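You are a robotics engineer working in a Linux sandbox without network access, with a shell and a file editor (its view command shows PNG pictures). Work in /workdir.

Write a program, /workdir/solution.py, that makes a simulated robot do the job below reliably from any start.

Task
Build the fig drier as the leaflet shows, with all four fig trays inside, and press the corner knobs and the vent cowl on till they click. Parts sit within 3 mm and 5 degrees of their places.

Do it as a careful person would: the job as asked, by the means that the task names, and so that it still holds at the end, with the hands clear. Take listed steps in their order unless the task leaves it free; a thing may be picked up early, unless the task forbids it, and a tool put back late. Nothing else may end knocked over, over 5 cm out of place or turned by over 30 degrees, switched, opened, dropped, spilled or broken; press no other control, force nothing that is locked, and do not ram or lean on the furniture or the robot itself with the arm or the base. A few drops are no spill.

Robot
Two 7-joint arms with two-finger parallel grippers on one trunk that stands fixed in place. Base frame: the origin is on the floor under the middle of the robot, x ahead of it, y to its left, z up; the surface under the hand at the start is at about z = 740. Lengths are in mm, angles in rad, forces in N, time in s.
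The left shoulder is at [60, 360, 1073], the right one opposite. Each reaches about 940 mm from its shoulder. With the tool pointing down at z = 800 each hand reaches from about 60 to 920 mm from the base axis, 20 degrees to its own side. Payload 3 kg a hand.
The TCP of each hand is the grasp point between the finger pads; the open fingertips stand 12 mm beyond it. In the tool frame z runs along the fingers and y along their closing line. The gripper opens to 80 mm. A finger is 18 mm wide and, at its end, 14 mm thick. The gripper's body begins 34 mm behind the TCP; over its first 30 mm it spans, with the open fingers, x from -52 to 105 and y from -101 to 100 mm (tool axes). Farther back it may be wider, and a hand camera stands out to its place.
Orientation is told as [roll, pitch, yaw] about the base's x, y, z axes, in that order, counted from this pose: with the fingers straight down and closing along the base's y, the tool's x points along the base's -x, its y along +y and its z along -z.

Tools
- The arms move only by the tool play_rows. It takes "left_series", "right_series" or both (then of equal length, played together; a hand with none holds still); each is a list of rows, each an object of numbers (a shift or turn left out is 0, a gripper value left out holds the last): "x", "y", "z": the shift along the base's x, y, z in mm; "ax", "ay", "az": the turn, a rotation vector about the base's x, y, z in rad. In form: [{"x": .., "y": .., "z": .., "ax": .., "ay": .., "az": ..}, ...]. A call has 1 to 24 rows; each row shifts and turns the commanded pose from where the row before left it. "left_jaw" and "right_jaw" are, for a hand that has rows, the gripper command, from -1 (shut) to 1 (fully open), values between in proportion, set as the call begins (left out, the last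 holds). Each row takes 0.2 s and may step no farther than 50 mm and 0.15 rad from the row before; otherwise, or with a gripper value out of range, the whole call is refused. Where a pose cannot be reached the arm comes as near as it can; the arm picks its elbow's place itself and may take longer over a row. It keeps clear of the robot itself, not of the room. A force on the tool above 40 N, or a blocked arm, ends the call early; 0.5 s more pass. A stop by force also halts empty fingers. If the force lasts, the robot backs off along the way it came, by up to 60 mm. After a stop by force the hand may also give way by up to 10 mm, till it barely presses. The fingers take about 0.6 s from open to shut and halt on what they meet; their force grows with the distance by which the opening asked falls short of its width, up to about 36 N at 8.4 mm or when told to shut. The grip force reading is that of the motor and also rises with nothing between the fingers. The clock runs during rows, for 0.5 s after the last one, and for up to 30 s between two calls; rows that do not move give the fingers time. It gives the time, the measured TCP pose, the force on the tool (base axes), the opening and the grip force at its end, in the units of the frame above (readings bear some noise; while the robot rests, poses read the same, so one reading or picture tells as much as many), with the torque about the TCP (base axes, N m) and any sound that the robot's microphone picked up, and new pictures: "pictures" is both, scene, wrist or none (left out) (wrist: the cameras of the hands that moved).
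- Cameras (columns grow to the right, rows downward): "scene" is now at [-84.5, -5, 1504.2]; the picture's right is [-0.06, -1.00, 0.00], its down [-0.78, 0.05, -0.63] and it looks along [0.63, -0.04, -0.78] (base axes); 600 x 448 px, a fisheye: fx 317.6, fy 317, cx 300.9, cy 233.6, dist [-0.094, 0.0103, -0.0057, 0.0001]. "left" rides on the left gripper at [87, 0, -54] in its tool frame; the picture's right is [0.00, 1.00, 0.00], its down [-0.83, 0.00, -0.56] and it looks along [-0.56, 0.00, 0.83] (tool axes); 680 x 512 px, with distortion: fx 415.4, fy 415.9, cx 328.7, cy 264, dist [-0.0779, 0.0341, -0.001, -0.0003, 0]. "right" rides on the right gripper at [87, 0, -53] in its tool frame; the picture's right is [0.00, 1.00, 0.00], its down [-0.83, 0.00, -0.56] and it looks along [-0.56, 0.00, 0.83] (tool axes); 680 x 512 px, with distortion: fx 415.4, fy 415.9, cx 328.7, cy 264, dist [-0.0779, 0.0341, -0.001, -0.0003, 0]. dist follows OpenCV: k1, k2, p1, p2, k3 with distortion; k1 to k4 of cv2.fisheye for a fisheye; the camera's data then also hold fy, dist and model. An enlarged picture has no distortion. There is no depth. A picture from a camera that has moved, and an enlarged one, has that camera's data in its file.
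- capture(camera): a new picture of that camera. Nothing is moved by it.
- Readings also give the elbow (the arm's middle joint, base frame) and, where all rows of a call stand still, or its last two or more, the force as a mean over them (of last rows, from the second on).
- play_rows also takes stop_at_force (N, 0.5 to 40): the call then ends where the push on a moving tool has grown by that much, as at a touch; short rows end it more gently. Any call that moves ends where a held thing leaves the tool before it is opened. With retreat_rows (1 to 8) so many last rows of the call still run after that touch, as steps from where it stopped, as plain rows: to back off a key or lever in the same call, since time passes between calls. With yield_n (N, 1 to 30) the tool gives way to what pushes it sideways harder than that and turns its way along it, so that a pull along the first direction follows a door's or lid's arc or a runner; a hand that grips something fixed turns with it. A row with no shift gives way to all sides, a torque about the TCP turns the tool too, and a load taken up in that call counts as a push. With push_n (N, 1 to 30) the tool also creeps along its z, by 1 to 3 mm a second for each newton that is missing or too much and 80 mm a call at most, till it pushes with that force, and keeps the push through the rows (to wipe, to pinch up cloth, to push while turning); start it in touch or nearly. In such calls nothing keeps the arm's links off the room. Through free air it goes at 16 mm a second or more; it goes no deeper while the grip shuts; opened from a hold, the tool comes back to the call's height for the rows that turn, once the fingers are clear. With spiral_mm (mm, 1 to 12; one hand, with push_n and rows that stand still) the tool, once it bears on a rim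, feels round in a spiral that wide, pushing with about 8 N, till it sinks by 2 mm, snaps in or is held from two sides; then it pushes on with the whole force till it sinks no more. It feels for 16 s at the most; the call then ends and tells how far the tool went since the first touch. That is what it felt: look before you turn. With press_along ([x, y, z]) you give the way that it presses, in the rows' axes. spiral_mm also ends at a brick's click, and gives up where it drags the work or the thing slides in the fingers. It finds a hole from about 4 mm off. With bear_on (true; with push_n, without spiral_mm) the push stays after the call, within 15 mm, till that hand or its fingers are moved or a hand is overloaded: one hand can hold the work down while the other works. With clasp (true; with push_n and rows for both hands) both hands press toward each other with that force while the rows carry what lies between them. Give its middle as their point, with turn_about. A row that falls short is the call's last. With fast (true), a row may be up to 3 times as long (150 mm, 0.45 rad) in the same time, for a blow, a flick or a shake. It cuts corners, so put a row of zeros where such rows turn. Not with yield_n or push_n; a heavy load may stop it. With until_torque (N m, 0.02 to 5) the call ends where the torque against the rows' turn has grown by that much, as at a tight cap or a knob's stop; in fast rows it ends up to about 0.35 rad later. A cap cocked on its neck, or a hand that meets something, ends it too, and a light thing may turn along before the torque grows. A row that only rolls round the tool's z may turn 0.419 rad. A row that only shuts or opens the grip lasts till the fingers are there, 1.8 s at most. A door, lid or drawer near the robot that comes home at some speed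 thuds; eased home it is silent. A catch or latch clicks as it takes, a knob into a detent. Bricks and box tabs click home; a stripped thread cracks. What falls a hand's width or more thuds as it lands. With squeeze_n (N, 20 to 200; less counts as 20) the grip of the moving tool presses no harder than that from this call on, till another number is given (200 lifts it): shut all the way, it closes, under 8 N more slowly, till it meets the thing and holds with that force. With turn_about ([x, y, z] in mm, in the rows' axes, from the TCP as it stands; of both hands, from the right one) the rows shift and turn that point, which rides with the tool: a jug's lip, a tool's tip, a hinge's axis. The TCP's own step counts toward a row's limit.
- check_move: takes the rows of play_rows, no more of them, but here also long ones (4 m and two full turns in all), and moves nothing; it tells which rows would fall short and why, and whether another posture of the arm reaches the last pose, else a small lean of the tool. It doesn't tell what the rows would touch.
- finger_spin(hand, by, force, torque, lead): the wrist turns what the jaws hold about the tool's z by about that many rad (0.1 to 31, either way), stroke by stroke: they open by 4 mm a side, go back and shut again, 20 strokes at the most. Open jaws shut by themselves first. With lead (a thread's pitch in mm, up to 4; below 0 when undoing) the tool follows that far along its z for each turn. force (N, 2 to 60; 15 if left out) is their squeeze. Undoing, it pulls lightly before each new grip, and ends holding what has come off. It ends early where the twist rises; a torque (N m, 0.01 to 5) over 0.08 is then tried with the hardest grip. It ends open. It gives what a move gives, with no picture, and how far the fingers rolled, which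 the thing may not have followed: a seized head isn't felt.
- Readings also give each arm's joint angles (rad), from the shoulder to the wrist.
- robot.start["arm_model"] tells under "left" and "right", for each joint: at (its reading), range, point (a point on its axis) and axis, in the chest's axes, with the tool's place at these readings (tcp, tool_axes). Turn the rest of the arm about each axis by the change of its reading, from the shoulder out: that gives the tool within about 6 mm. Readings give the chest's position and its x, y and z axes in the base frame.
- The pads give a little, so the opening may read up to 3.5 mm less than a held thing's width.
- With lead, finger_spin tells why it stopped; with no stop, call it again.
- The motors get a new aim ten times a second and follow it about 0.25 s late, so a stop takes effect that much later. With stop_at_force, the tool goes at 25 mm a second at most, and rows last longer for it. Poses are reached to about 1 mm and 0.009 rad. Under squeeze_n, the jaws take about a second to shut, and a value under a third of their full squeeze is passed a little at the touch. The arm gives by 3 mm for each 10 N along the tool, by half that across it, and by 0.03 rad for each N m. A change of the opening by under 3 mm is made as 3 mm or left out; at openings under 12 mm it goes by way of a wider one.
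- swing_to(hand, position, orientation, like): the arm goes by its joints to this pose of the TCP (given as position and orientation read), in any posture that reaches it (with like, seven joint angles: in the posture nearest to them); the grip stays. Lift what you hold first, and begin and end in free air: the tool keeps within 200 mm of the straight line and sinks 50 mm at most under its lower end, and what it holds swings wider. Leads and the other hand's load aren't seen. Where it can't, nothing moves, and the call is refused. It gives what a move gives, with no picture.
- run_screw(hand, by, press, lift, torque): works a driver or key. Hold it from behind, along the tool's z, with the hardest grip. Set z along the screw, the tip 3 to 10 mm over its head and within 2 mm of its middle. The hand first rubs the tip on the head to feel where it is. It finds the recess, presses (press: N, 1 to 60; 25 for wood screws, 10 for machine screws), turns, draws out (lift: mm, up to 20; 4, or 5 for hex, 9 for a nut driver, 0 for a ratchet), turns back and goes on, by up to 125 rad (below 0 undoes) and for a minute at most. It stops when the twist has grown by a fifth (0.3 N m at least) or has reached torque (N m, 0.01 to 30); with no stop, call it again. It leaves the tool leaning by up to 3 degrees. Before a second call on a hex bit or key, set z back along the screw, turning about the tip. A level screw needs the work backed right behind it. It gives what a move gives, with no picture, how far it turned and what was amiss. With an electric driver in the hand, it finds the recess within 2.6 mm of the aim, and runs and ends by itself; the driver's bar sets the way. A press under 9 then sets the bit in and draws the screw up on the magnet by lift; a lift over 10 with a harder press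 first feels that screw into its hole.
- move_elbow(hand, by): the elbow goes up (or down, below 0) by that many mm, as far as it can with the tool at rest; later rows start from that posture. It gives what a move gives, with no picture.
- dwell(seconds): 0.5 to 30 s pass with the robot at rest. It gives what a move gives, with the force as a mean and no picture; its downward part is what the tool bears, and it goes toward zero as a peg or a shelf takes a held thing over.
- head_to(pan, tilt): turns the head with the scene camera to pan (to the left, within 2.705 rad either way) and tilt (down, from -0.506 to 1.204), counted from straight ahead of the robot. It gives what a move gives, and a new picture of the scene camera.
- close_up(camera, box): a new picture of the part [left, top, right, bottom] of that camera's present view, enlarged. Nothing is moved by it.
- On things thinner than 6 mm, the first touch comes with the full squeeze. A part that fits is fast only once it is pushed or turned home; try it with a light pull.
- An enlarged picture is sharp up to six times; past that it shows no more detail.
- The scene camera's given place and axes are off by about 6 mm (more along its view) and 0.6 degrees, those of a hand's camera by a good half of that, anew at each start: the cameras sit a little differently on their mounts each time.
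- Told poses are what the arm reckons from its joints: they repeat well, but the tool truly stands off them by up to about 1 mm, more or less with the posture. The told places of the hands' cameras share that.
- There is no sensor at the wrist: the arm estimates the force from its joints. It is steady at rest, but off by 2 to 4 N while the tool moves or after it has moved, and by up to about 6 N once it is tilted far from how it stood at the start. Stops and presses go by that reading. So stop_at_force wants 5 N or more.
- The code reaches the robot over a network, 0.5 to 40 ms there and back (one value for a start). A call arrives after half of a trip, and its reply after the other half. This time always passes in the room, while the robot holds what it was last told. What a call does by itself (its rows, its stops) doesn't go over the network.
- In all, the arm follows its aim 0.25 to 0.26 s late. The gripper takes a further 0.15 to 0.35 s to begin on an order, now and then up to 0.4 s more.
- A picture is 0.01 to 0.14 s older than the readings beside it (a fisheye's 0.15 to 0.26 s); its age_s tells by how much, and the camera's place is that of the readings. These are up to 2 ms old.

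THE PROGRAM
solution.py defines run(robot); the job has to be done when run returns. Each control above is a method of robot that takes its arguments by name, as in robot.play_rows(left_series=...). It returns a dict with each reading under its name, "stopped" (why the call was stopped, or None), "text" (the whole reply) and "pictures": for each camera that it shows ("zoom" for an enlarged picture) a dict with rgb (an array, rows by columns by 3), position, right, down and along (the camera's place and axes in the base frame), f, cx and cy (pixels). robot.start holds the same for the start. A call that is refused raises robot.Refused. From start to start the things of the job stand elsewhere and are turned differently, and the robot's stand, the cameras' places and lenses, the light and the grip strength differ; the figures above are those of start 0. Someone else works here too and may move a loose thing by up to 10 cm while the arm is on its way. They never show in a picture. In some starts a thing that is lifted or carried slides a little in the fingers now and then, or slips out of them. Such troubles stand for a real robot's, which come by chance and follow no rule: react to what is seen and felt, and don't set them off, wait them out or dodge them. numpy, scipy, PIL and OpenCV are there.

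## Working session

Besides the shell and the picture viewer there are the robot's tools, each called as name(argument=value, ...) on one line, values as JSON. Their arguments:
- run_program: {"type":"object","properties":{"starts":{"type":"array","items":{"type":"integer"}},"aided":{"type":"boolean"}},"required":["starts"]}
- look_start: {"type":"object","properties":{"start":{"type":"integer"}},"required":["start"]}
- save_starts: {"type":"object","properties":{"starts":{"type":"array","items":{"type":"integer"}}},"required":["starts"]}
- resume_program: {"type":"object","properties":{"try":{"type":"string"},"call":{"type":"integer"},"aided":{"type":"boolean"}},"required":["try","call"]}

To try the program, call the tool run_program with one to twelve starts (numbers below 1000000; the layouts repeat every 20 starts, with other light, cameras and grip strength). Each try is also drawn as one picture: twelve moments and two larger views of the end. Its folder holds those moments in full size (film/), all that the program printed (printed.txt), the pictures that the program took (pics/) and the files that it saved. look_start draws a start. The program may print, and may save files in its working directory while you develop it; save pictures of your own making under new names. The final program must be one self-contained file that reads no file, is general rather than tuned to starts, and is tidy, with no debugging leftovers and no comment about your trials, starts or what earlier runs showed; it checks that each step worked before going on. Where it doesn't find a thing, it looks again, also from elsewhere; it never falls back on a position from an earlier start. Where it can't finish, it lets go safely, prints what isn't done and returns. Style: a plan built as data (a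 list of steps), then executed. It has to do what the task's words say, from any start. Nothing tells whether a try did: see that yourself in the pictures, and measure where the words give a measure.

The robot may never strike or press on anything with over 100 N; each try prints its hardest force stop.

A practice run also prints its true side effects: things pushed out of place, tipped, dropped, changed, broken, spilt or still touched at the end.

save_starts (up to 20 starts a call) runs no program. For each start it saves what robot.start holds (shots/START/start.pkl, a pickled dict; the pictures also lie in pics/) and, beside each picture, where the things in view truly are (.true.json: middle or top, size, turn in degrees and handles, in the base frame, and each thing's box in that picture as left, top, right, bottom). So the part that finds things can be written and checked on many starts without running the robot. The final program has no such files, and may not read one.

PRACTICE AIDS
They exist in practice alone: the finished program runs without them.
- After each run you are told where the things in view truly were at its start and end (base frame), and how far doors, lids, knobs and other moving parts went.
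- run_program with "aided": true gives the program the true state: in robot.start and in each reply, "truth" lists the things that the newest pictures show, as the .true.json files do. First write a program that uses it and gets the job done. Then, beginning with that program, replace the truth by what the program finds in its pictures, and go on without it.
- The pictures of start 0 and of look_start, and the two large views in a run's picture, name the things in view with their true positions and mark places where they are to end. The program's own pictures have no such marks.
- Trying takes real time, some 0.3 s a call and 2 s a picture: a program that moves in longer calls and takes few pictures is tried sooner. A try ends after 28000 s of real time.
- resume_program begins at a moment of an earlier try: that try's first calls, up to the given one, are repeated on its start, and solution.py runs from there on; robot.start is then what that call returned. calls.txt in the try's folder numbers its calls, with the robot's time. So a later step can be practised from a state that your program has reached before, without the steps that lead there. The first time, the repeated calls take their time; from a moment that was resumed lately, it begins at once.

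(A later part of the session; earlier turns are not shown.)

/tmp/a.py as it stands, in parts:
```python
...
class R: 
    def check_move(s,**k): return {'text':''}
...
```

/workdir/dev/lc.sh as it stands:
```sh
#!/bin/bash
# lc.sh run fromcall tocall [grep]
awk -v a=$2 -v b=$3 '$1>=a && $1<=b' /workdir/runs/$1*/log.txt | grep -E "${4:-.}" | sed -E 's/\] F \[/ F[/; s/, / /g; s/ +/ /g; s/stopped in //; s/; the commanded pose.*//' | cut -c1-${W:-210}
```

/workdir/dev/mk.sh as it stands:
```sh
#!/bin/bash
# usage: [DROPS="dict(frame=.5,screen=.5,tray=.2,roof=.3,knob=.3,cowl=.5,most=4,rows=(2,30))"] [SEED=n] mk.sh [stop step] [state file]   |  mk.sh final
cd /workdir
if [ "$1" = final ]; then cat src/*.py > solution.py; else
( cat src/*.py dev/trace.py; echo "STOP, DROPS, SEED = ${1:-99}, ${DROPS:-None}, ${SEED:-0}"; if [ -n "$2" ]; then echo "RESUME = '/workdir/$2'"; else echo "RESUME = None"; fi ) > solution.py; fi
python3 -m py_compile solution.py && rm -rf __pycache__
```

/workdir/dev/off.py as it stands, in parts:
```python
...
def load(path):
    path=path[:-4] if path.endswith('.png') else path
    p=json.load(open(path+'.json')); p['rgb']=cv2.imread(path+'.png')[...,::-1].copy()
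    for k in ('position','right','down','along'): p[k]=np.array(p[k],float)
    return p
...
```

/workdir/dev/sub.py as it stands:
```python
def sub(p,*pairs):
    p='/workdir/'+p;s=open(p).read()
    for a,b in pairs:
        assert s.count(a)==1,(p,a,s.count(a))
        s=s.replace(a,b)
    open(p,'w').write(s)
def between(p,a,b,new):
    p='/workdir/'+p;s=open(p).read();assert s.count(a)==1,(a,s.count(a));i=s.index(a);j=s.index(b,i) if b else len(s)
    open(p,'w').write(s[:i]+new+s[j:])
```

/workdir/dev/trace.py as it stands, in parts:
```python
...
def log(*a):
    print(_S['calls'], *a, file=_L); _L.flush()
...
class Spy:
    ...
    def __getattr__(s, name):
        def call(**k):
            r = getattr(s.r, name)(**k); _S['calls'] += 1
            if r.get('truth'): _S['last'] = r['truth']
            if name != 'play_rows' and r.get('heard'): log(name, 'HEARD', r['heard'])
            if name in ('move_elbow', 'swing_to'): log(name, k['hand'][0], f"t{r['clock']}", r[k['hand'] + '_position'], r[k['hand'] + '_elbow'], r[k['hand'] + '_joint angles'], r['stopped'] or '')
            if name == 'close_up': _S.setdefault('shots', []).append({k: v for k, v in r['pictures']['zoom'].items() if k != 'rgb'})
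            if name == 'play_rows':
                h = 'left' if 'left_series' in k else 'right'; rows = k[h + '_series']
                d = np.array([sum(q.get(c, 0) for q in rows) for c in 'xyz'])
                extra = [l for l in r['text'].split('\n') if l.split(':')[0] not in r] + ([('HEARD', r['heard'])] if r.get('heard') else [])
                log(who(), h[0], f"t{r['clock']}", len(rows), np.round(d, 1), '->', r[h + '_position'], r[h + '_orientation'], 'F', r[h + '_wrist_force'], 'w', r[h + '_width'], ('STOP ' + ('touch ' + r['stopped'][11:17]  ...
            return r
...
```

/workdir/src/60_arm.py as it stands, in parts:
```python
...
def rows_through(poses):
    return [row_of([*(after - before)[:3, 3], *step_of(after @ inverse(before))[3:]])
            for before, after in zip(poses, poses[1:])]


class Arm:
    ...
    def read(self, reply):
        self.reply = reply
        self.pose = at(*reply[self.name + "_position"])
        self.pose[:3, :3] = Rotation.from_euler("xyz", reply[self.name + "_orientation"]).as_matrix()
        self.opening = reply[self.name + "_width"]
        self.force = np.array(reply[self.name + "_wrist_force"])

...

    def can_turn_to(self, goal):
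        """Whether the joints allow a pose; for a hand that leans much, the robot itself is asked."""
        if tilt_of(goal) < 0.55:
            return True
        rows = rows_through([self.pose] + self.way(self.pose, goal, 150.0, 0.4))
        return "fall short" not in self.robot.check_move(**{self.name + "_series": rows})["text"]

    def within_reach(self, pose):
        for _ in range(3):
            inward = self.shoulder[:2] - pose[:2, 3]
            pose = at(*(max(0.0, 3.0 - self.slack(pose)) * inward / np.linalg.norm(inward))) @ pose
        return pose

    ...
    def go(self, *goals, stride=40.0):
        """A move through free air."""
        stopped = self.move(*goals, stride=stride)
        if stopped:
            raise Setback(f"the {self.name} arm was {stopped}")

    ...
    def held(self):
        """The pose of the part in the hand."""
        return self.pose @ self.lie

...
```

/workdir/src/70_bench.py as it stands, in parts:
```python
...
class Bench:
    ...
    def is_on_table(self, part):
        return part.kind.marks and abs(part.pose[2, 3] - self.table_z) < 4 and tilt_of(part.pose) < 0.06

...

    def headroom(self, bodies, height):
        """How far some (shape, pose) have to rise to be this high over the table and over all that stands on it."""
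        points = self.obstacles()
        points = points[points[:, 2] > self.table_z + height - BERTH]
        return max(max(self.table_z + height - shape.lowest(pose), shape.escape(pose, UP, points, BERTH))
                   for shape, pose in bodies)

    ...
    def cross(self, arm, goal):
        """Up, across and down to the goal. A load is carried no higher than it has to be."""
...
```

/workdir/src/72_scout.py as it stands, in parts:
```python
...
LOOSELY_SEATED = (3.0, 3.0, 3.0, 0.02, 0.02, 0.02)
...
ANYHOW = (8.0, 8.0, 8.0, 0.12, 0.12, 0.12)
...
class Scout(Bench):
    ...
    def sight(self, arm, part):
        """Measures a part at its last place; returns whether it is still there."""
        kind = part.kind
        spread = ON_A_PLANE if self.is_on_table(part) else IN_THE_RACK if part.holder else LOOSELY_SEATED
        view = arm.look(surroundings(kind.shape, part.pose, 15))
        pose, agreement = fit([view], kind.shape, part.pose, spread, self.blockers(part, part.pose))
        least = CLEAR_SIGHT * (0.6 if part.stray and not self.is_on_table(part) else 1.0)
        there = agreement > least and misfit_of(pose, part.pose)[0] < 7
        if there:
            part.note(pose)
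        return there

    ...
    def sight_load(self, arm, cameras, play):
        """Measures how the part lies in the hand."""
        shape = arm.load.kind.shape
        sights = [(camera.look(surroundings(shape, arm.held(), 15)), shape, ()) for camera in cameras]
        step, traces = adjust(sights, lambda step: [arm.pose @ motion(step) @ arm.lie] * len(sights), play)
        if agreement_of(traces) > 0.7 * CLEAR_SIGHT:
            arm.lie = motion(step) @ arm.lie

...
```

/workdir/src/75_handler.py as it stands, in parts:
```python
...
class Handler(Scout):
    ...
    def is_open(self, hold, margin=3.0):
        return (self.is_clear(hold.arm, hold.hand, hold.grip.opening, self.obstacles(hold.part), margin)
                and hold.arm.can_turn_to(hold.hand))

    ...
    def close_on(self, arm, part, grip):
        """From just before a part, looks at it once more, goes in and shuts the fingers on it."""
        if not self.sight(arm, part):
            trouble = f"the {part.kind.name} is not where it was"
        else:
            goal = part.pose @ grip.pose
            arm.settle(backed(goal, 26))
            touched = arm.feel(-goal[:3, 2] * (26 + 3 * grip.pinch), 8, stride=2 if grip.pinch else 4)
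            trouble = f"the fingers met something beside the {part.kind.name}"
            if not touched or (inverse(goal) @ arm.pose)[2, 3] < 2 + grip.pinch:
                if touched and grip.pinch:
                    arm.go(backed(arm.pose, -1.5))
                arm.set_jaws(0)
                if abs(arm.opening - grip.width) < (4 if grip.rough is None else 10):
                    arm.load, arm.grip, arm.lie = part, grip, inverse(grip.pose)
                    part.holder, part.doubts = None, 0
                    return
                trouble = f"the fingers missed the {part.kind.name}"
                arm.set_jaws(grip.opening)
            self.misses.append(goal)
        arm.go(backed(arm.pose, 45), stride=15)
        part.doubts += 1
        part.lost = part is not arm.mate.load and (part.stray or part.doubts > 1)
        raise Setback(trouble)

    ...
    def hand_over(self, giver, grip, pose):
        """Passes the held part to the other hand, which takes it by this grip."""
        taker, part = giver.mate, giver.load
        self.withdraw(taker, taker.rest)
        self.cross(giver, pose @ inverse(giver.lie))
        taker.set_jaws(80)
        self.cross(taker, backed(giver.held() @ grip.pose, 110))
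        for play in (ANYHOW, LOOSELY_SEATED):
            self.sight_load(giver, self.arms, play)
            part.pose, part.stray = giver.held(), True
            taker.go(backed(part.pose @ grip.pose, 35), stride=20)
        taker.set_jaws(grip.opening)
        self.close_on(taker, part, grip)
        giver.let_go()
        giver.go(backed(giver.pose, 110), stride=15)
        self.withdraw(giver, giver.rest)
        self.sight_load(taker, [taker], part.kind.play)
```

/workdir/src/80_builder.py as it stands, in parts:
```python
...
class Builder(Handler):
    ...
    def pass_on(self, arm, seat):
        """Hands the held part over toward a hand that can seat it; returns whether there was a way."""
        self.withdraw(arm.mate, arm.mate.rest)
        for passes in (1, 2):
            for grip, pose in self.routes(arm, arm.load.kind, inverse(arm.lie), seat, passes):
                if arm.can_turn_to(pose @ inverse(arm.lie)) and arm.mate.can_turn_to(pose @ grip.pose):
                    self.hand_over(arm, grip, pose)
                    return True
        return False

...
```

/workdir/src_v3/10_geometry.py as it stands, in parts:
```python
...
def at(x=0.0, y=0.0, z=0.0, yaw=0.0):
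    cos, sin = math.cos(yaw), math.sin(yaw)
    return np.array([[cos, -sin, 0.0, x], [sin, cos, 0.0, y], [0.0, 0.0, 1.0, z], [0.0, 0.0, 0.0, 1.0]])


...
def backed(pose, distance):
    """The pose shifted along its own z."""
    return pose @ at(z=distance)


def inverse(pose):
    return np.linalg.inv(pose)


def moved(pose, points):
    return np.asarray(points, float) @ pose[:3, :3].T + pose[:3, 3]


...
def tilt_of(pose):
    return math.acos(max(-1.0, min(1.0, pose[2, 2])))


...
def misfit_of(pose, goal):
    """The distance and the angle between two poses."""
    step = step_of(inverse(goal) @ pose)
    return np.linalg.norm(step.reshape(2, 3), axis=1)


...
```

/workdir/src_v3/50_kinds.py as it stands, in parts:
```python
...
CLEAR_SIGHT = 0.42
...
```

```bash
cd /workdir && W=190 dev/lc.sh 034_start9 313 400 | grep -v "settle<" | cut -c1-190 | head -60; grep -n "check_move" runs/034_start9/calls.txt | sed -n 1,60p | cut -c1-80 | awk '{printf "%s ", $1} END {print ""}'
```

```text
313 cross<travel r t528.7 5 [ 0.1 0.5 -163.1] -> [689.1 -167.4 812.5] [-0.042 -0.192 -1.149 F[-0.5 1.0 0.5] w 27.4 
313 grip right fly screen 80 pinch tilt 0.20
314 fit sight<close_on SCREEN q=0.63 [782.8 -210.7 774.3 -57.9 -84.6 -45.7] d [-0.4 -0.3 1.3 0.2 2.3 0.7] true [835.0 -235.0] z745.0 yaw0.0 tilt5
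316 feel<close_on r t533.0 15 [ 0.4 -4.6 -28.6] -> [689.2 -174.6 777.9] [-0.051 -0.155 -1.145 F[0.6 1.5 0.9] w 27.4 
317 set_jaws<close_on r t534.1 2 [0. 0. 0.] -> [689.3 -174.6 778.0] [-0.051 -0.155 -1.145 F[0.7 1.3 1.0] w 13.0 
318 pick<bring_nearer r t535.2 3 [ 0. 0. 30.] -> [689.2 -174.4 807.8] [-0.052 -0.156 -1.145 F[0.5 0.2 -1.6] w 13.0 
319 adj sight_load SCREEN n1 q 0.84 [0.5 1.0 -0.6 0.8 1.2 0.6] at [783.9 -209.9 800.5 -56.4 -84.6 -46.2] true [754.0 -149.0] z772.0 yaw24.0 tilt99
320 cross<withdraw l t538.9 12 [-131.2 353.1 -161.1] -> [330.6 620.4 1050.6] [-0.003 0.0 -0.005 F[0.3 -0.4 -0.7] w 79.7 
353 cross<hand_over r t544.1 19 [-69.4 -15.9 49.2] -> [620.3 -191.1 857.1] [0.78 0.009 -0.003 F[2.1 -1.7 -2.5] w 13.0 
354 move_elbow r t546.5 [620.7 -190.9 857.0] [278.1 -355.1 1316.2] [-0.047 0.478 0.192 2.079 1.052 0.819 -0.71] 
355 cross<hand_over l t551.1 20 [ 289.7 -619.9 -19.3] -> [619.1 -0.4 1031.7] [-0.775 0.021 0.026 F[-1.3 0.3 0.6] w 79.7 
357 adj sight_load SCREEN n1 q 0.79 0.55 [0.8 -1.6 0.9 -0.5 -1.6 -0.2] at [692.0 -132.2 897.0 35.1 -85.0 -35.2] rel [-0.0 0.0 0.0 -0.0 0.0 0.0] true [622.0 -131.0] z838.0 yaw89.0 tilt90
358 hand_over<pass_on l t553.2 4 [ 3. -52.4 -55.6] -> [621.9 -51.6 975.5] [-0.792 -0.003 -0.002 F[0.4 -1.6 1.3] w 79.7 
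360 adj sight_load SCREEN n1 q 0.80 0.69 [-0.2 -0.0 -0.3 -0.1 0.1 -0.0] at [691.9 -131.8 896.5 35.0 -84.9 -35.1] rel [0.0 0.0 0.0 0.0 -0.0 0.0] true [622.0 -131.0] z838.0 yaw89.0 tilt90
361 hand_over<pass_on l t554.0 1 [ 0.1 -0.7 0.1] -> [621.9 -51.6 975.5] [-0.792 -0.003 -0.002 F[0.2 -1.6 1.2] w 79.7 
362 set_jaws<hand_over l t555.8 2 [0. 0. 0.] -> [621.6 -52.1 975.6] [-0.785 -0.004 -0.002 F[0.0 -1.9 1.4] w 34.2 
362 grip left fly screen 68 tilt 0.79
363 fit sight<close_on SCREEN q=0.78 [692.6 -131.9 896.4 33.7 -84.3 -36.2] d [-0.0 -0.2 -0.7 -1.6 -0.0 0.1] true [622.0 -131.0] z838.0 yaw89.0 tilt90
366 feel<close_on l t559.2 7 [ -0.8 -18.5 -18.3] -> [625.5 -75.7 952.5] [-0.791 0.021 -0.018 F[0.3 -0.1 2.1] w 34.2 
367 set_jaws<close_on l t560.5 2 [0. 0. 0.] -> [625.5 -75.7 952.5] [-0.791 0.021 -0.018 F[0.2 0.2 2.5] w 7.3 
368 set_jaws<let_go r t561.6 2 [0. 0. 0.] -> [620.4 -191.0 856.6] [0.78 0.01 -0.002 F[1.9 -0.5 -1.3] w 27.0 
369 hand_over<pass_on r t563.7 8 [ 0.6 -77.4 78.2] -> [621.2 -268.9 935.6] [0.78 0.01 -0.002 F[2.4 -1.4 -2.3] w 27.0 
370 cross<withdraw r t568.0 15 [-291.2 -351.1 114.4] -> [330.9 -620.1 1049.5] [-0.004 0.001 0.0 F[0.5 -0.2 1.5] w 27.0 
371 adj sight_load SCREEN n1 q 0.81 [-1.2 0.2 -1.3 0.5 -0.7 0.3] at [693.1 -131.1 895.6 34.8 -84.1 -35.8] true [622.0 -131.0] z837.0 yaw89.0 tilt89
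378 cross<withdraw r t572.1 13 [129.6 383.2 162.4] -> [459.7 -236.8 1211.3] [0.003 -0.447 1.002 F[1.7 -0.3 -1.3] w 27.0 
379 travel<put_down l t573.0 1 [ 0. 0. -14.6] -> [625.2 -75.5 937.3] [-0.789 0.021 -0.018 F[1.1 -0.8 0.6] w 7.3 
380 adj sight_load SCREEN n1 q 0.84 [0.1 -0.2 -0.4 -0.2 0.1 0.2] at [692.8 -131.3 880.2 34.7 -83.9 -35.7] true [622.0 -131.0] z822.0 yaw89.0 tilt89
382 feel<put_down l t576.5 11 [ 0. 0. -22.] -> [625.4 -75.3 911.9] [-0.791 0.021 -0.018 F[1.3 -1.2 2.8] w 7.3 
383 set_jaws<let_go l t577.6 2 [0. 0. 0.] -> [625.4 -75.3 911.9] [-0.791 0.021 -0.018 F[1.2 -1.4 2.9] w 34.3 
384 put_down<put_back l t578.9 4 [ 1. 24.9 24.6] -> [626.4 -50.7 936.0] [-0.791 0.021 -0.018 F[0.1 -1.8 -0.1] w 34.3 
385 set_jaws<views_around r t580.4 2 [0. 0. 0.] -> [459.6 -237.8 1211.4] [0.003 -0.447 1.002 F[2.0 -0.9 -1.1] w 80.0 
386 cross<withdraw l t584.5 14 [-166.4 317.6 274.5] -> [460.5 267.6 1210.9] [-0.002 -0.445 -1.005 F[-0.3 -0.7 0.9] w 34.3 
387 cross<travel r t589.9 24 [ 276.5 147.7 -148.2] -> [734.7 -88.6 1065.0] [0.0 -0.201 -2.794 F[0.0 -0.9 0.0] w 80.0 
389 set_jaws<views_around l t591.2 2 [0. 0. 0.] -> [460.0 267.6 1211.0] [0.007 -0.451 -1.009 F[0.3 -1.0 1.0] w 79.6 
390 cross<withdraw r t597.3 24 [-274.2 -148.3 146.9] -> [461.0 -235.7 1211.3] [-0.002 -0.452 0.995 F[2.0 -1.5 -1.3] w 80.0 
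391 cross<travel l t600.0 11 [ 204.3 -277.3 -149.1] -> [664.4 -10.3 1062.6] [-0.007 -0.197 -1.899 F[0.3 0.2 -0.7] w 79.6 
393 cross<travel l t602.5 10 [-116. -16.5 -0.7] -> [548.0 -26.3 1060.7] [0.0 -0.201 -0.941 F[1.2 -1.1 -0.1] w 79.6 
395 cross<withdraw l t605.1 10 [-88. 293.2 149.8] -> [459.9 267.4 1210.7] [0.007 -0.455 -1.012 F[1.4 -2.4 -0.2] w 79.6 
396 cross<travel r t607.8 11 [ 33.7 103.9 -148.1] -> [495.5 -131.1 1063.7] [0.002 -0.199 -0.001 F[0.9 -0.5 -0.9] w 80.0 
398 cross<travel r t610.4 10 [ 53.6 -104.7 -0.5] -> [549.4 -235.4 1062.6] [0.005 -0.199 0.955 F[0.0 0.5 -1.8] w 80.0 
400 cross<travel r t612.9 10 [115.9 -16.6 0.6] -> [665.2 -251.9 1064.0] [-0.007 -0.199 1.897 F[0.7 0.4 -0.6] w 80.0 
321:321 322:322 323:323 324:324 325:325 326:326 327:327 328:328 329:329 330:330 331:331 332:332 333:333 334:334 335:335 336:336 337:337 338:338 339:339 340:340 341:341 342:342 343:343 344:344 345:345 346:346 347:347 348:348 349:349 350:350 351:351 352:352 372:372 373:373 374:374 375:375 376:376 377:377 474:474 527:527 639:639 640:640 
```

```bash
cd /workdir && sed -n '321,324p;372,377p' runs/034_start9/calls.txt | cut -c1-400; ls runs/034_start9/*.pkl | xargs -n1 basename | tr '\n' ' '; python3 - <<'E'
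import pickle,numpy as np
s=pickle.load(open('/workdir/shots/0/start.pkl','rb'))
import pprint; pprint.pprint(s['arm_model']['right'],width=170)
E
```

```text
321 538.9 s check_move
322 539.0 s check_move
323 539.0 s check_move
324 539.0 s check_move
372 568.0 s check_move
373 568.1 s check_move
374 568.1 s check_move
375 568.1 s check_move
376 568.1 s check_move
377 568.1 s check_move
found0196.pkl found0309.pkl found0422.pkl found0473.pkl found0526.pkl found0576.pkl found0624.pkl found0681.pkl found0731.pkl found0776.pkl found0821.pkl hunt0179.pkl hunt0296.pkl hunt0403.pkl hunt0451.pkl hunt0505.pkl hunt0557.pkl hunt0604.pkl hunt0661.pkl hunt0711.pkl hunt0756.pkl hunt0802.pkl insp0194.pkl insp0307.pkl insp0419.pkl insp0469.pkl insp0522.pkl insp0573.pkl insp0621.pkl insp0678.pkl insp0728.pkl insp0772.pkl insp0818.pkl lost0160.pkl lost0287.pkl lost0384.pkl lost0433.pkl lost0487.pkl lost0538.pkl lost0584.pkl lost0642.pkl lost0691.pkl lost0737.pkl lost0782.pkl measures.pkl state00.pkl state01.pkl state02.pkl state03.pkl state04.pkl state05.pkl state06.pkl state07.pkl state08.pkl state09.pkl {'at': [0.00733, -0.2255, 0.011, 2.47488, 0.00279, 0.89151, 0.01553],
 'axis': [[0.0, 0.0, 1.0],
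          [-0.0073, 1.0, 0.0],
          [-0.2235, -0.0016, 0.9747],
          [-0.0181, 0.9998, -0.0025],
          [0.7783, 0.0125, -0.6277],
          [-0.0164, 0.9999, -0.0003],
          [0.0007, -0.0003, -1.0]],
 'point': [[60.0, -360.0, 0.0],
           [60.0, -360.0, 0.0],
           [-10.6, -360.5, 308.0],
           [69.8, -359.0, 326.4],
           [420.4, -353.1, 149.6],
           [420.4, -353.1, 149.6],
           [508.5, -351.7, 42.7]],
 'range': [[-2.86234, 2.86234], [-1.72788, 1.72788], [-2.86234, 2.86234], [0.10472, 3.03687], [-2.86234, 2.86234], [-0.57596, 3.12414], [-3.64774, 2.07694]],
 'slides': [False, False, False, False, False, False, False],
 'tcp': [508.6, -351.7, -57.3],
 'tool_axes': [[-1.0, -0.0008, -0.0007], [-0.0008, 1.0, -0.0003], [0.0007, -0.0003, -1.0]]}
```

```bash
cd /workdir && cat dev/kin.py
```

```text
# kinematic test bed: the real planner on a mock robot. usage: kin.py first last [drop rate] [v]
exec(open('/workdir/dev/map.py').read().split("\nif __name__")[0])
import collections,traceback
W=type('W',(),{})()
def inside(shape,pose,points,margin):
    p=moved(inverse(pose),points); lo,hi=shape.bounds
    p=p[((p>lo-margin)&(p<hi+margin)).all(1)]
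    if not len(p): return False
    return any(((p>a-margin)&(p<c+margin)).all(1).any() for a,c in shape.boxes) or any(((np.hypot(p[:,0]-x,p[:,1]-y)<r+margin)&(p[:,2]>z0-margin)&(p[:,2]<z1+margin)).any() for x,y,z0,z1,r in shape.rods)
def hull(kind,pose): return cv2.convexHull(np.float32(moved(pose,kind.shape.skin)[:,:2]))[:,0]
def fits(b,part,pose,gap):
    h=hull(part.kind,pose)
    if h[:,0].min()<511 or h[:,0].max()>(975 if part.kind is BASES else 940) or abs(h[:,1]-W.c).max()>640: return False
    for o in b.parts:
        if o is part or o.holder or apart(o.pose,pose)>450 or o in (b.left.load,b.right.load): continue
        g=hull(o.kind,W.true.get(o,o.pose))
        if cv2.intersectConvexConvex(h,g)[0]>0 or max(max(cv2.pointPolygonTest(g,tuple(map(float,p)),True) for p in h),max(cv2.pointPolygonTest(h,tuple(map(float,p)),True) for p in g))>-gap: return False
    return True
def rest(kind,rng,tilt=None):
    if kind is KNOBS: t=rng.choice([0,QUARTER,QUARTER,math.pi,2.45]) if tilt is None else 0 if tilt<.7 else QUARTER if tilt<2.2 else math.pi
    elif kind is COWLS: t=rng.choice([0,1.2,1.2,2.7]) if tilt is None else 0 if tilt<.55 else 1.2 if tilt<2 else 2.7
    elif kind is FRAMES: t=rng.choice([-QUARTER,QUARTER])
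    elif kind is SCREENS: t=QUARTER
    else: t=0
    p=at(yaw=rng.uniform(-3.14,3.14))@pitched(t)@at(*-kind.middle)
    return raised(p,740-kind.shape.lowest(p))
def drop(b,part,where,tilt=None,spread=25):
    for i in range(3000):
        pose=at(*(where[:2]+W.rng.normal(size=2)*(spread+i/15)))@rest(part.kind,W.rng,tilt)
        if fits(b,part,pose,1): break
    W.true[part]=pose; note(f"drop {part.kind.name} {moved(pose,part.kind.middle).round()[:2]} tilt {tilt_of(pose):.1f}")
def note(t): W.log.append(t); W.verbose and print('   ',t)
def stack(n=4):
    f=sys._getframe(2); out=[]
    while f and len(out)<n:
        if f.f_code.co_name not in ('play','move','go','lift'): out.append(f.f_code.co_name)
        f=f.f_back
    return '<'.join(out)
def play(self,rows,**o):
    b=W.b; W.calls+=1
    for row in rows:
        s=np.array([row.get(k,0.) for k in ('x','y','z','ax','ay','az')])
        assert np.linalg.norm(s[:3])<=50 and np.linalg.norm(s[3:])<=.15,('row',s)
        p=self.pose.copy(); p[:3,:3]=Rotation.from_rotvec(s[3:]).as_matrix()@p[:3,:3]; p[:3,3]+=s[:3]; self.pose=p
        if 'stop_at_force' not in o and s.any():
            skin=moved(p,self.body().skin[::2]); load=moved(self.held(),self.load.kind.shape.skin) if self.load else None
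            if skin[:,2].min()<739 or load is not None and load[:,2].min()<738: W.hits.add(f"table {stack()}")
            if inside(self.mate.body(),self.mate.pose,skin,0): W.hits.add(f"mate {stack()}")
            for q in b.standing():
                if apart(q.pose,p)<380 and not q.lost:
                    if inside(q.kind.shape,q.pose,skin,-2.) and 'press_on' not in stack(1): W.hits.add(f"hand-{q.kind.name} {stack()}")
                    if load is not None and 'draw_base' not in stack() and inside(q.kind.shape,q.pose,load,-2.) and not (q.kind in (RACKS,BASES) and self.load.kind in (FRAMES,SCREENS) and any(w in stack(2) for w in('pick','put_down'))): W.hits.add(f"{self.load.kind.name}-{q.kind.name} {stack()}")
            if self.load and W.countdown is not None:
                W.countdown-=1
                if W.countdown<0:
                    W.countdown=None; part=self.load; part.lost=True; self.let_go(); drop(b,part,moved(part.pose,part.kind.middle))
                    raise Setback('slip')
    if self.name+'_jaw' in o: self.opening=max((o[self.name+'_jaw']+1)*40,W.width if 'close_on' in stack(2) else 0)
Arm.play=play; Arm.raise_elbow=Arm.untwist=lambda s:None
def press(self,force): self.clicked=True; return 3.
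Arm.press=press
_close=Handler.close_on
def close_on(self,arm,part,grip):
    W.width=grip.width; first=not part.stray; _close(self,arm,part,grip)
    W.verbose and print('    grip',arm.name,part.kind.name,'rough' if grip.rough is not None else part.kind.grips.index(grip),arm.pose[:3,3].round(),'%.2f'%tilt_of(arm.pose),stack(3))
    W.grips+=1
    W.countdown=int(W.rng.integers(2,30)) if first and 'draw_base' not in stack(1) and W.rng.random()<W.rate else None
Handler.close_on=close_on
_put=Handler.put_down
def put_down(self,arm,pose):
    part=arm.load; _put(self,arm,pose)
    if part.lost:
        if part.kind.round and part.kind.grips and arm.grip.rough is not None: W.true[part]=pose
        else: drop(self,part,moved(pose,part.kind.middle),tilt_of(pose),4)
    else: part.pose=pose
Handler.put_down=put_down
def visit(self,arm,part,yaw=0.):
    if part.holder: self.travel(arm,self.overhead(arm,arm.looking_at(moved(part.holder.pose,90*UP),400,yaw))); return True
    self.travel(arm,self.overhead(arm,at(*part.pose[:3,3],yaw)@at(x=-60)))
    if part is W.moved:
        W.moved=None
        for i in range(200):
            a=W.rng.uniform(0,6.3); pose=at(*W.rng.uniform(50,100)*np.array([math.cos(a),math.sin(a)]))@part.pose@at(yaw=W.rng.normal()*.1)
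            if fits(self,part,pose,8) and pose[0,3]<870: part.pose=pose; note(f"moved {part.kind.name} {pose[:2,3].round()}"); break
    return True
def measure(self,arm,part):
    if part is arm.load: part.pose=arm.held()
    return inverse(self.base.pose)@part.pose
def recover(self,part):
    part.pose=W.true.pop(part); part.holder,part.lost,part.stray,part.doubts=None,False,True,0; self.park()
Scout.visit,Scout.measure,Scout.recover=visit,measure,recover
Scout.sight=lambda *a:True; Scout.sight_load=Scout.locate=lambda *a:None
def make(s):
    rng=W.rng; W.true={}
    if s<20:
        b=full(s); W.c=b.all_of(RACKS)[0].pose[1,3]+255
        if s==12: b.parts.append(Part(KNOBS,at(855,-142,740)))
    else:
        b=full(0); W.c=c=rng.choice([-50,0,50,100]); rack=Part(RACKS,at(835,c-255,740,QUARTER))
        b.parts=[rack]+[Part(k,rack.pose@t,rack,t) for k,T in ((FRAMES,FRAMES_IN_RACK),(SCREENS,SCREENS_IN_RACK)) for t in T]
    U=rng.uniform; c=W.c
    G={BASES:lambda:at(U(650,865) if rng.random()<.4 else U(750,815),c+rng.normal()*15,740,rng.choice([0,QUARTER])+rng.normal()*.07),
       ROOFS:lambda:at(U(616,650),c+U(-285,-199),740,QUARTER+rng.normal()*.07),
       TRAYS:lambda:at(U(586,877),c+(U(190,510) if rng.random()<.9 else U(-30,190)),740,QUARTER+rng.normal()*.45),
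       COWLS:lambda:at(U(564,891),c+U(-524,-384),740),
       KNOBS:lambda:at(U(522,900),c+(U(-596,-330) if rng.random()<.7 else U(-330,40)),740)}
    for kind,g in G.items():
        n=0
        while len(b.all_of(kind))<kind.count:
            p=Part(kind,g()); n+=1
            if n>3000: return make(s)
            if kind is BASES and p.pose[1,1]<p.pose[0,1]: p.pose=p.pose@at(yaw=math.pi)
            if fits(b,p,p.pose,3 if kind.round else 10): b.parts.append(p)
    P=b.obstacles(); b.known_area=np.array([[517,max(c-635,-720)],[min(P[:,0].max(),940),min(c+635,720)]])
    for arm in b.arms: arm.pose=arm.rest
    b.robot.Refused=type('R',(Exception,),{})
    return b
def trial(s,rate=0.,verbose=False):
    W.rng=np.random.default_rng(s); W.log=[]; W.hits=set(); W.verbose=verbose; W.countdown=None; W.rate=rate; W.calls=W.grips=0; W.width=0
    W.b=b=make(s); loose=[p for p in b.parts if p.kind.marks and p.kind is not RACKS]
    W.moved=loose[W.rng.integers(len(loose))] if s>=20 and W.rng.random()<.6 else None
    t=time.time(); first=drawmap(b,title=str(s)); res='ok'
    for n,(name,action,*args) in list(enumerate(PLAN))[4:]:
        verbose and print(n,name,'%.0fs'%(time.time()-t)); seen=collections.Counter()
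        for _ in range(TRIES):
            try: action(b,*args); break
            except Setback as e:
                seen[str(e)]+=1; note(f"{n}: {e}")
                if str(e)!='slip' and seen[str(e)]>1: res=f'FAIL {n}: {e}'; break
            except Exception: res='CRASH '+traceback.format_exc()[-500:]; break
        else: res=f'FAIL {n} tries'
        if res!='ok': break
    print(s,res,'%.0fs'%(time.time()-t),'grips',W.grips,[l for l in W.log if 'slip' not in l][-3:] if res!='ok' else '',sorted(W.hits)[:3] or '',flush=True)
    if res!='ok': os.makedirs('/tmp/kin',exist_ok=True); cv2.imwrite(f'/tmp/kin/{s}.png',np.hstack([first,drawmap(b,title=res[:60])]))
    return b
import os
_o=outline
def outline(kind,pose): return np.c_[hull(kind,pose),np.zeros(len(hull(kind,pose)))]
if __name__=='__main__':
    a=sys.argv; S=[int(x) for x in a[1].split(',') if x] if ',' in a[1] else range(*map(int,a[1].split(':')))
    for s in S: trial(s,float(a[2]) if len(a)>2 else 0.,len(a)>3)
```

```bash
cd /workdir && cp -r src src_v4 && python3 - <<'E'
exec(open('dev/sub.py').read())
sub('src/75_handler.py',
("""        self.cross(taker, backed(giver.held() @ grip.pose, 110))
        for play in (ANYHOW, LOOSELY_SEATED):
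            self.sight_load(giver, self.arms, play)
            part.pose, part.stray = giver.held(), True
            taker.go(backed(part.pose @ grip.pose, 35), stride=20)
""","""        self.cross(taker, at(x=-90) @ backed(giver.held() @ grip.pose, 110))  # so as not to see it edge on
        for play in (ANYHOW, LOOSELY_SEATED):
            self.sight_load(giver, self.arms, play)
        part.pose, part.stray = giver.held(), True
        taker.go(*(backed(part.pose @ grip.pose, distance) for distance in (110, 35)), stride=20)
"""),
("        if not self.sight(arm, part):\n","        if part is not arm.mate.load and not self.sight(arm, part):\n"))
sub('src/72_scout.py',
("""        least = CLEAR_SIGHT * (0.6 if part.stray and not self.is_on_table(part) else 1.0)
        there = agreement > least and misfit_of(pose, part.pose)[0] < 7
""","""        least = CLEAR_SIGHT * (0.6 if part.stray and not self.is_on_table(part) else 1.0)
        shift = np.linalg.norm(moved(pose, kind.middle) - moved(part.pose, kind.middle))
        there = agreement > least and shift < (20 if part.stray and agreement > 1.5 * CLEAR_SIGHT else 7)
"""))
sub('dev/trace.py',("            if name == 'close_up':","            if name == 'check_move' and 'fall short' in r['text']: log('check', list(k)[0][0], r['text'][:400].replace('\\n', ' | '))\n            if name == 'close_up':"))
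E
dev/mk.sh 10 runs/034_start9/found0309.pkl
```

```text
(no output)
```

resume_program(try="034_start9", call=309, aided=true)

```text
start 9: the program ran to its end; ended at 1451 s after 536 calls; force stops 0; side effects: none; picture: runs/035_start9/film.png
truly, at the start (base frame, mm): drier base middle [865.0, -41.0, 749.0], turned -1.0 degrees; side frame middle [835.0, -186.0, 835.0], turned 90.0 degrees; side frame middle [835.0, -334.0, 835.0], turned -90.0 degrees; fly screen middle [835.0, -230.0, 815.0], turned 0.0 degrees; fly screen middle [835.0, -280.0, 815.0], turned 0.0 degrees; fig tray middle [586.0, 148.0, 749.0], turned 83.0 degrees; fig tray middle [623.0, 350.0, 749.0], turned -122.0 degrees; fig tray middle [827.0, 189.0, 749.0], turned -112.0 degrees; fig tray middle [836.0, 372.0, 749.0], turned -83.0 degrees; drier roof middle [648.0, -199.0, 752.0], turned -91.0 degrees; corner knob middle [708.0, -422.0, 750.0], turned 74.0 degrees; corner knob middle [629.0, -331.0, 750.0], turned -73.0 degrees; corner knob middle [688.0, -534.0, 750.0], turned -91.0 degrees; corner knob middle [667.0, -376.0, 750.0], turned -45.0 degrees; vent cowl middle [891.0, -473.0, 758.0], turned 64.0 degrees
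truly, at the end (base frame, mm): drier base middle [620.0, 16.0, 749.0], turned 1.0 degrees; side frame middle [542.0, 15.0, 831.0], turned -180.0 degrees; side frame middle [697.0, 18.0, 831.0], turned 1.0 degrees; fly screen middle [835.0, -235.0, 815.0], turned 0.0 degrees; fly screen middle [621.0, -51.0, 828.0], turned -179.0 degrees; fig tray middle [591.0, 521.0, 749.0], turned 180.0 degrees; fig tray middle [623.0, 350.0, 749.0], turned -122.0 degrees; fig tray middle [832.0, 190.0, 749.0], turned 180.0 degrees; fig tray middle [836.0, 372.0, 749.0], turned -83.0 degrees; drier roof middle [651.0, -203.0, 752.0], turned -91.0 degrees; corner knob middle [708.0, -422.0, 750.0], turned 74.0 degrees; corner knob middle [635.0, -325.0, 750.0], turned -75.0 degrees; corner knob middle [667.0, -376.0, 750.0], turned -45.0 degrees; vent cowl middle [891.0, -473.0, 758.0], turned 64.0 degrees
slide the back screen down: the fly screen slipped out of the fingers
slide the back screen down: the fly screen is not where it was
slide the back screen down: the fly screen slipped out of the fingers
slide the back screen down: the fly screen slipped out of the fingers
slide the back screen down: the fingers met something beside the fly screen
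slide the back screen down: the fingers met something beside the fly screen
slide the back screen down: the right arm was stopped in row 8 (left hand): the held thing left the tool; the commanded pose is now the measured one
slide the back screen down: the fly screen slipped out of the fingers
slide the back screen down: the fingers missed the fly screen
```

```bash
cd /workdir && grep " check " runs/035_start9/log.txt | cut -c1-420 | awk 'NR%6==1' | head -12; W=170 dev/lc.sh 035_start9 0 9999 "grip |!!!|STOP"
```

```text
324 check l left hand would fall short: row 8, 9 (row 8: the arm would meet the other arm; short by 68.0 mm and 0.227 rad; no clear posture reaches the last pose from here)
336 check l left hand would fall short: row 6 (row 6: the arm would meet the other arm; short by 8.0 mm and 0.017 rad; no clear posture reaches the last pose from here; it does with the tool turned by [-0.244, -0.087, 0.0] rad about the base axes)
348 check l left hand would fall short: row 5, 6 (row 5: the arm would meet the other arm; short by 34.0 mm and 0.035 rad; no clear posture reaches the last pose from here)
313 grip right fly screen 80 pinch tilt 0.20
363 grip left fly screen 68 tilt 0.79
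420 !!! inspect fly screen True q [44.1 43.8 40.7 39.4] mid [618.0 -111.1 795.3] tilt 90 true [617.0 -110.0] z748.0 yaw88.0 tilt90 27s
428 grip right fly screen 86 pinch tilt 0.60
440 cross<hand_over r t684.9 18 [ 6.2 402.8 89.1] -> [554.5 -111.4 951.6] [-0.002 -0.531 1.557 F[0.9 -1.9 -1.7] w 0.0 STOP row 4 (right hand): the held thing left the too
441 !!! slide the back screen down: the fly screen slipped out of the fingers
479 !!! inspect fly screen True q [49.3 49.1 43.9 43.3] mid [588.8 -132.5 757.8] tilt 93 true [588.0 -132.0] z748.0 yaw130.0 tilt92 35s
485 grip left fly screen 87 pinch tilt 0.06
487 !!! slide the back screen down: the fly screen is not where it was
522 !!! inspect fly screen True q [45.7 45.6 39.3 38.1] mid [588.8 -132.3 757.9] tilt 93 true [588.0 -132.0] z748.0 yaw130.0 tilt92 26s
528 grip left fly screen 87 pinch tilt 0.06
534 pick<bring_nearer l t878.7 3 [ 0. 0. 30.] -> [539.5 -172.4 786.2] [0.023 0.071 -0.878 F[1.8 -0.6 -1.3] w 0.0 STOP row 2 (left hand): the held thing left the tool
535 !!! slide the back screen down: the fly screen slipped out of the fingers
570 !!! inspect fly screen True q [45.7 45.7 38.9 38.7] mid [583.6 -136.4 757.8] tilt 92 true [583.0 -135.0] z748.0 yaw127.0 tilt92 26s
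576 grip left fly screen 87 pinch tilt 0.06
581 pick<bring_nearer l t977.2 3 [ 0. 0. 30.] -> [532.3 -173.9 788.3] [0.021 0.086 -0.916 F[-0.6 -0.2 -2.2] w 0.0 STOP row 2 (left hand): the held thing left the tool
582 !!! slide the back screen down: the fly screen slipped out of the fingers
619 !!! inspect fly screen True q [46.1 42.6 37.4 37.0] mid [581.5 -137.6 757.8] tilt 92 true [581.0 -137.0] z748.0 yaw127.0 tilt92 27s
625 grip left fly screen 87 pinch tilt 0.06
644 grip right fly screen 66 tilt 0.73
646 feel<close_on r t1104.2 7 [ 5.9 16.4 -19.3] -> [629.5 -326.7 931.4] [-0.728 0.073 2.873 F[1.8 -2.4 -1.3] w 34.0 STOP touch row 7 
647 !!! slide the back screen down: the fingers met something beside the fly screen
662 grip right fly screen 66 tilt 0.78
666 feel<close_on r t1131.6 7 [ 5.8 17.3 -18.6] -> [629.8 -325.0 925.3] [-0.77 0.028 2.842 F[3.2 -2.6 -1.6] w 34.3 STOP touch row 7 
667 !!! slide the back screen down: the fingers met something beside the fly screen
682 hand_over<pass_on r t1152.6 9 [103.1 43.8 -62.1] -> [613.6 -366.9 965.3] [-0.78 0.0 2.808 F[2.5 -2.4 -2.2] w 79.7 STOP row 8 (left hand): the held thing left the tool
682 !!! slide the back screen down: the right arm was row 8 (left hand): the held thing left the tool
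688 !!! slide the back screen down: the fly screen slipped out of the fingers
722 !!! inspect fly screen True q [51.0 50.8 43.8 38.1] mid [567.5 -370.0 752.2] tilt 99 true [567.0 -370.0] z735.0 yaw73.0 tilt99 25s
728 grip right fly screen 80 pinch tilt 0.16
735 !!! slide the back screen down: the fingers missed the fly screen
764 !!! inspect fly screen True q [46.2 45.6 41.3 41.0] mid [573.0 -363.8 752.8] tilt 98 true [571.0 -364.0] z736.0 yaw70.0 tilt98 25s
770 grip right fly screen 74 pinch tilt 0.14
776 feel<close_on r t1346.6 15 [ 3.6 0.2 -28.8] -> [594.5 -296.1 770.7] [0.049 -0.115 -0.337 F[-0.1 0.5 0.2] w 26.9 STOP touch row 15 
793 grip left fly screen 66 tilt 0.79
816 grip right fly screen 0 tilt 0.78
```

```bash
cd /workdir && python3 - <<'E'
exec(open('dev/sub.py').read())
between('src/60_arm.py','    def can_turn_to(self, goal):','    def within_reach','')
sub('src/70_bench.py',("    def headroom(self, bodies, height):",'''    def can_go(self, *moves):
        """Whether the joints allow some (arm, pose), one after the other; if a hand leans much, the robot is asked."""
        if all(tilt_of(goal) < 0.55 for _, goal in moves):
            return True
        poses = {arm: [arm.pose] for arm in self.arms}
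        for arm, goal in moves:
            way = arm.way(arm.pose, backed(goal, 80), 300.0, 0.8) + [goal]
            poses[arm] += way
            poses[arm.mate] += poses[arm.mate][-1:] * len(way)
        return "fall short" not in self.robot.check_move(**{arm.name + "_series": rows_through(poses[arm])
                                                            for arm in self.arms})["text"]

    def headroom(self, bodies, height):'''))
sub('src/75_handler.py',("hold.arm.can_turn_to(hold.hand))","self.can_go((hold.arm, hold.hand)))"))
sub('src/80_builder.py',("if arm.can_turn_to(pose @ inverse(arm.lie)) and arm.mate.can_turn_to(pose @ grip.pose):","if self.can_go((arm, pose @ inverse(arm.lie)), (arm.mate, pose @ grip.pose)):"))
E
grep -n "can_turn_to" -r src dev/*.py | head; W=200 dev/lc.sh 035_start9 525 535; W=200 dev/lc.sh 035_start9 640 648
```

```text
525 cross<withdraw r t863.3 4 [-56.1 -78.5 2.5] -> [330.9 -618.7 1048.5] [0.0 0.002 -0.004 F[0.3 0.6 -1.4] w 80.0 
526 set_jaws<pick l t864.9 2 [0. 0. 0.] -> [330.3 619.9 1050.6] [0.0 0.0 0.002 F[0.8 0.6 -1.2] w 26.6 
527 cross<travel l t870.2 24 [ 209.6 -796. -76.7] -> [539.8 -175.8 974.0] [0.047 0.049 -0.874 F[-0.2 1.4 -1.0] w 26.6 
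528 cross<travel l t871.7 5 [ 0.1 -0.3 -170.5] -> [540.0 -176.6 803.6] [0.04 0.045 -0.876 F[1.2 -0.3 0.8] w 26.6 
528 grip left fly screen 87 pinch tilt 0.06
529 fit sight<close_on SCREEN q=0.62 [642.4 -86.9 763.5 34.4 -85.8 27.2] d [2.5 0.6 -0.5 -0.7 1.2 -1.8] true [588.0 -132.0] z748.0 yaw130.0 tilt92
530 settle<close_on l t872.5 1 [ 0.4 2.3 -3.8] -> [539.7 -174.1 799.8] [0.021 0.072 -0.878 F[0.8 -0.7 0.1] w 26.6 
531 settle<close_on l t873.2 1 [1. 0. 0.] -> [540.9 -174.1 799.8] [0.023 0.071 -0.878 F[0.4 -0.9 -0.2] w 26.6 
532 feel<close_on l t876.7 15 [ -0.9 2.1 -28.9] -> [539.7 -172.0 771.6] [0.023 0.071 -0.878 F[0.5 -0.5 1.3] w 26.6 
533 set_jaws<close_on l t878.0 2 [0. 0. 0.] -> [539.7 -172.0 771.7] [0.023 0.071 -0.878 F[0.4 -0.7 1.4] w 13.0 
534 pick<bring_nearer l t878.7 3 [ 0. 0. 30.] -> [539.5 -172.4 786.2] [0.023 0.071 -0.878 F[1.8 -0.6 -1.3] w 0.0 STOP row 2 (left hand): the held thing left the tool
535 set_jaws<let_go l t880.0 2 [0. 0. 0.] -> [539.4 -172.4 786.1] [0.023 0.071 -0.878 F[2.1 -0.7 -1.2] w 27.0 
535 !!! slide the back screen down: the fly screen slipped out of the fingers
640 adj sight_load SCREEN n1 q 0.22 0.85 [-0.5 -0.1 -1.2 -3.2 -0.1 -0.2] at [687.1 -280.6 872.8 -49.7 -81.8 25.6] rel [0.0 -0.0 0.0 -0.0 0.0 -0.0] true [613.0 -275.0] z800.0 yaw69.0 tilt90
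642 adj sight_load SCREEN n1 q 0.25 0.87 [-0.1 0.0 0.1 -0.9 -0.0 -0.2] at [686.7 -282.3 871.5 -50.0 -80.9 25.1] rel [0.0 0.0 -0.0 0.0 -0.0 0.0] true [613.0 -275.0] z800.0 yaw69.0 tilt90
643 hand_over<pass_on r t1100.2 9 [105.1 41.7 -61.5] -> [622.5 -342.1 951.6] [-0.726 0.071 2.876 F[1.3 -1.8 -2.7] w 80.0 
644 set_jaws<hand_over r t1101.5 2 [0. 0. 0.] -> [622.5 -342.1 951.9] [-0.726 0.071 2.876 F[1.5 -1.4 -2.9] w 33.8 
644 grip right fly screen 66 tilt 0.73
645 settle<close_on r t1102.2 1 [ 2.4 5.4 -6.7] -> [625.3 -336.7 945.1] [-0.726 0.071 2.878 F[1.4 0.2 -1.0] w 33.8 
646 feel<close_on r t1104.2 7 [ 5.9 16.4 -19.3] -> [629.5 -326.7 931.4] [-0.728 0.073 2.873 F[1.8 -2.4 -1.3] w 34.0 STOP touch row 7 
647 close_on<close_on r t1105.4 3 [-10.3 -28.2 33.5] -> [618.8 -353.7 964.4] [-0.73 0.073 2.873 F[1.6 -1.0 -2.2] w 33.8 
647 !!! slide the back screen down: the fingers met something beside the fly screen
648 cross<withdraw r t1111.5 24 [-244.4 -225.3 72.4] -> [375.2 -578.4 1037.5] [0.077 -0.084 0.445 F[0.4 -0.2 -0.7] w 33.8 
```

```bash
cd /workdir && python3 - <<'E'
exec(open('dev/sub.py').read())
sub('src/75_handler.py',("(26 + 3 * grip.pinch)","(26 + 6 * grip.pinch)"))
E
grep -n "check_move" dev/map.py dev/off.py dev/kin.py | head -3; OMP_NUM_THREADS=1 python3 dev/kin.py 3,9, 0.4; dev/mk.sh 99
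```

```text
3 FAIL 19: no corner knob can be reached 20s grips 23 ['drop corner knob [ 755. -467.] tilt 0.0', '19: no corner knob can be reached', '19: no corner knob can be reached'] 
9 FAIL 14: no fly screen can be reached 10s grips 12 ['drop fly screen [827. -51.] tilt 1.6', '14: no fly screen can be reached', '14: no fly screen can be reached'] 
```

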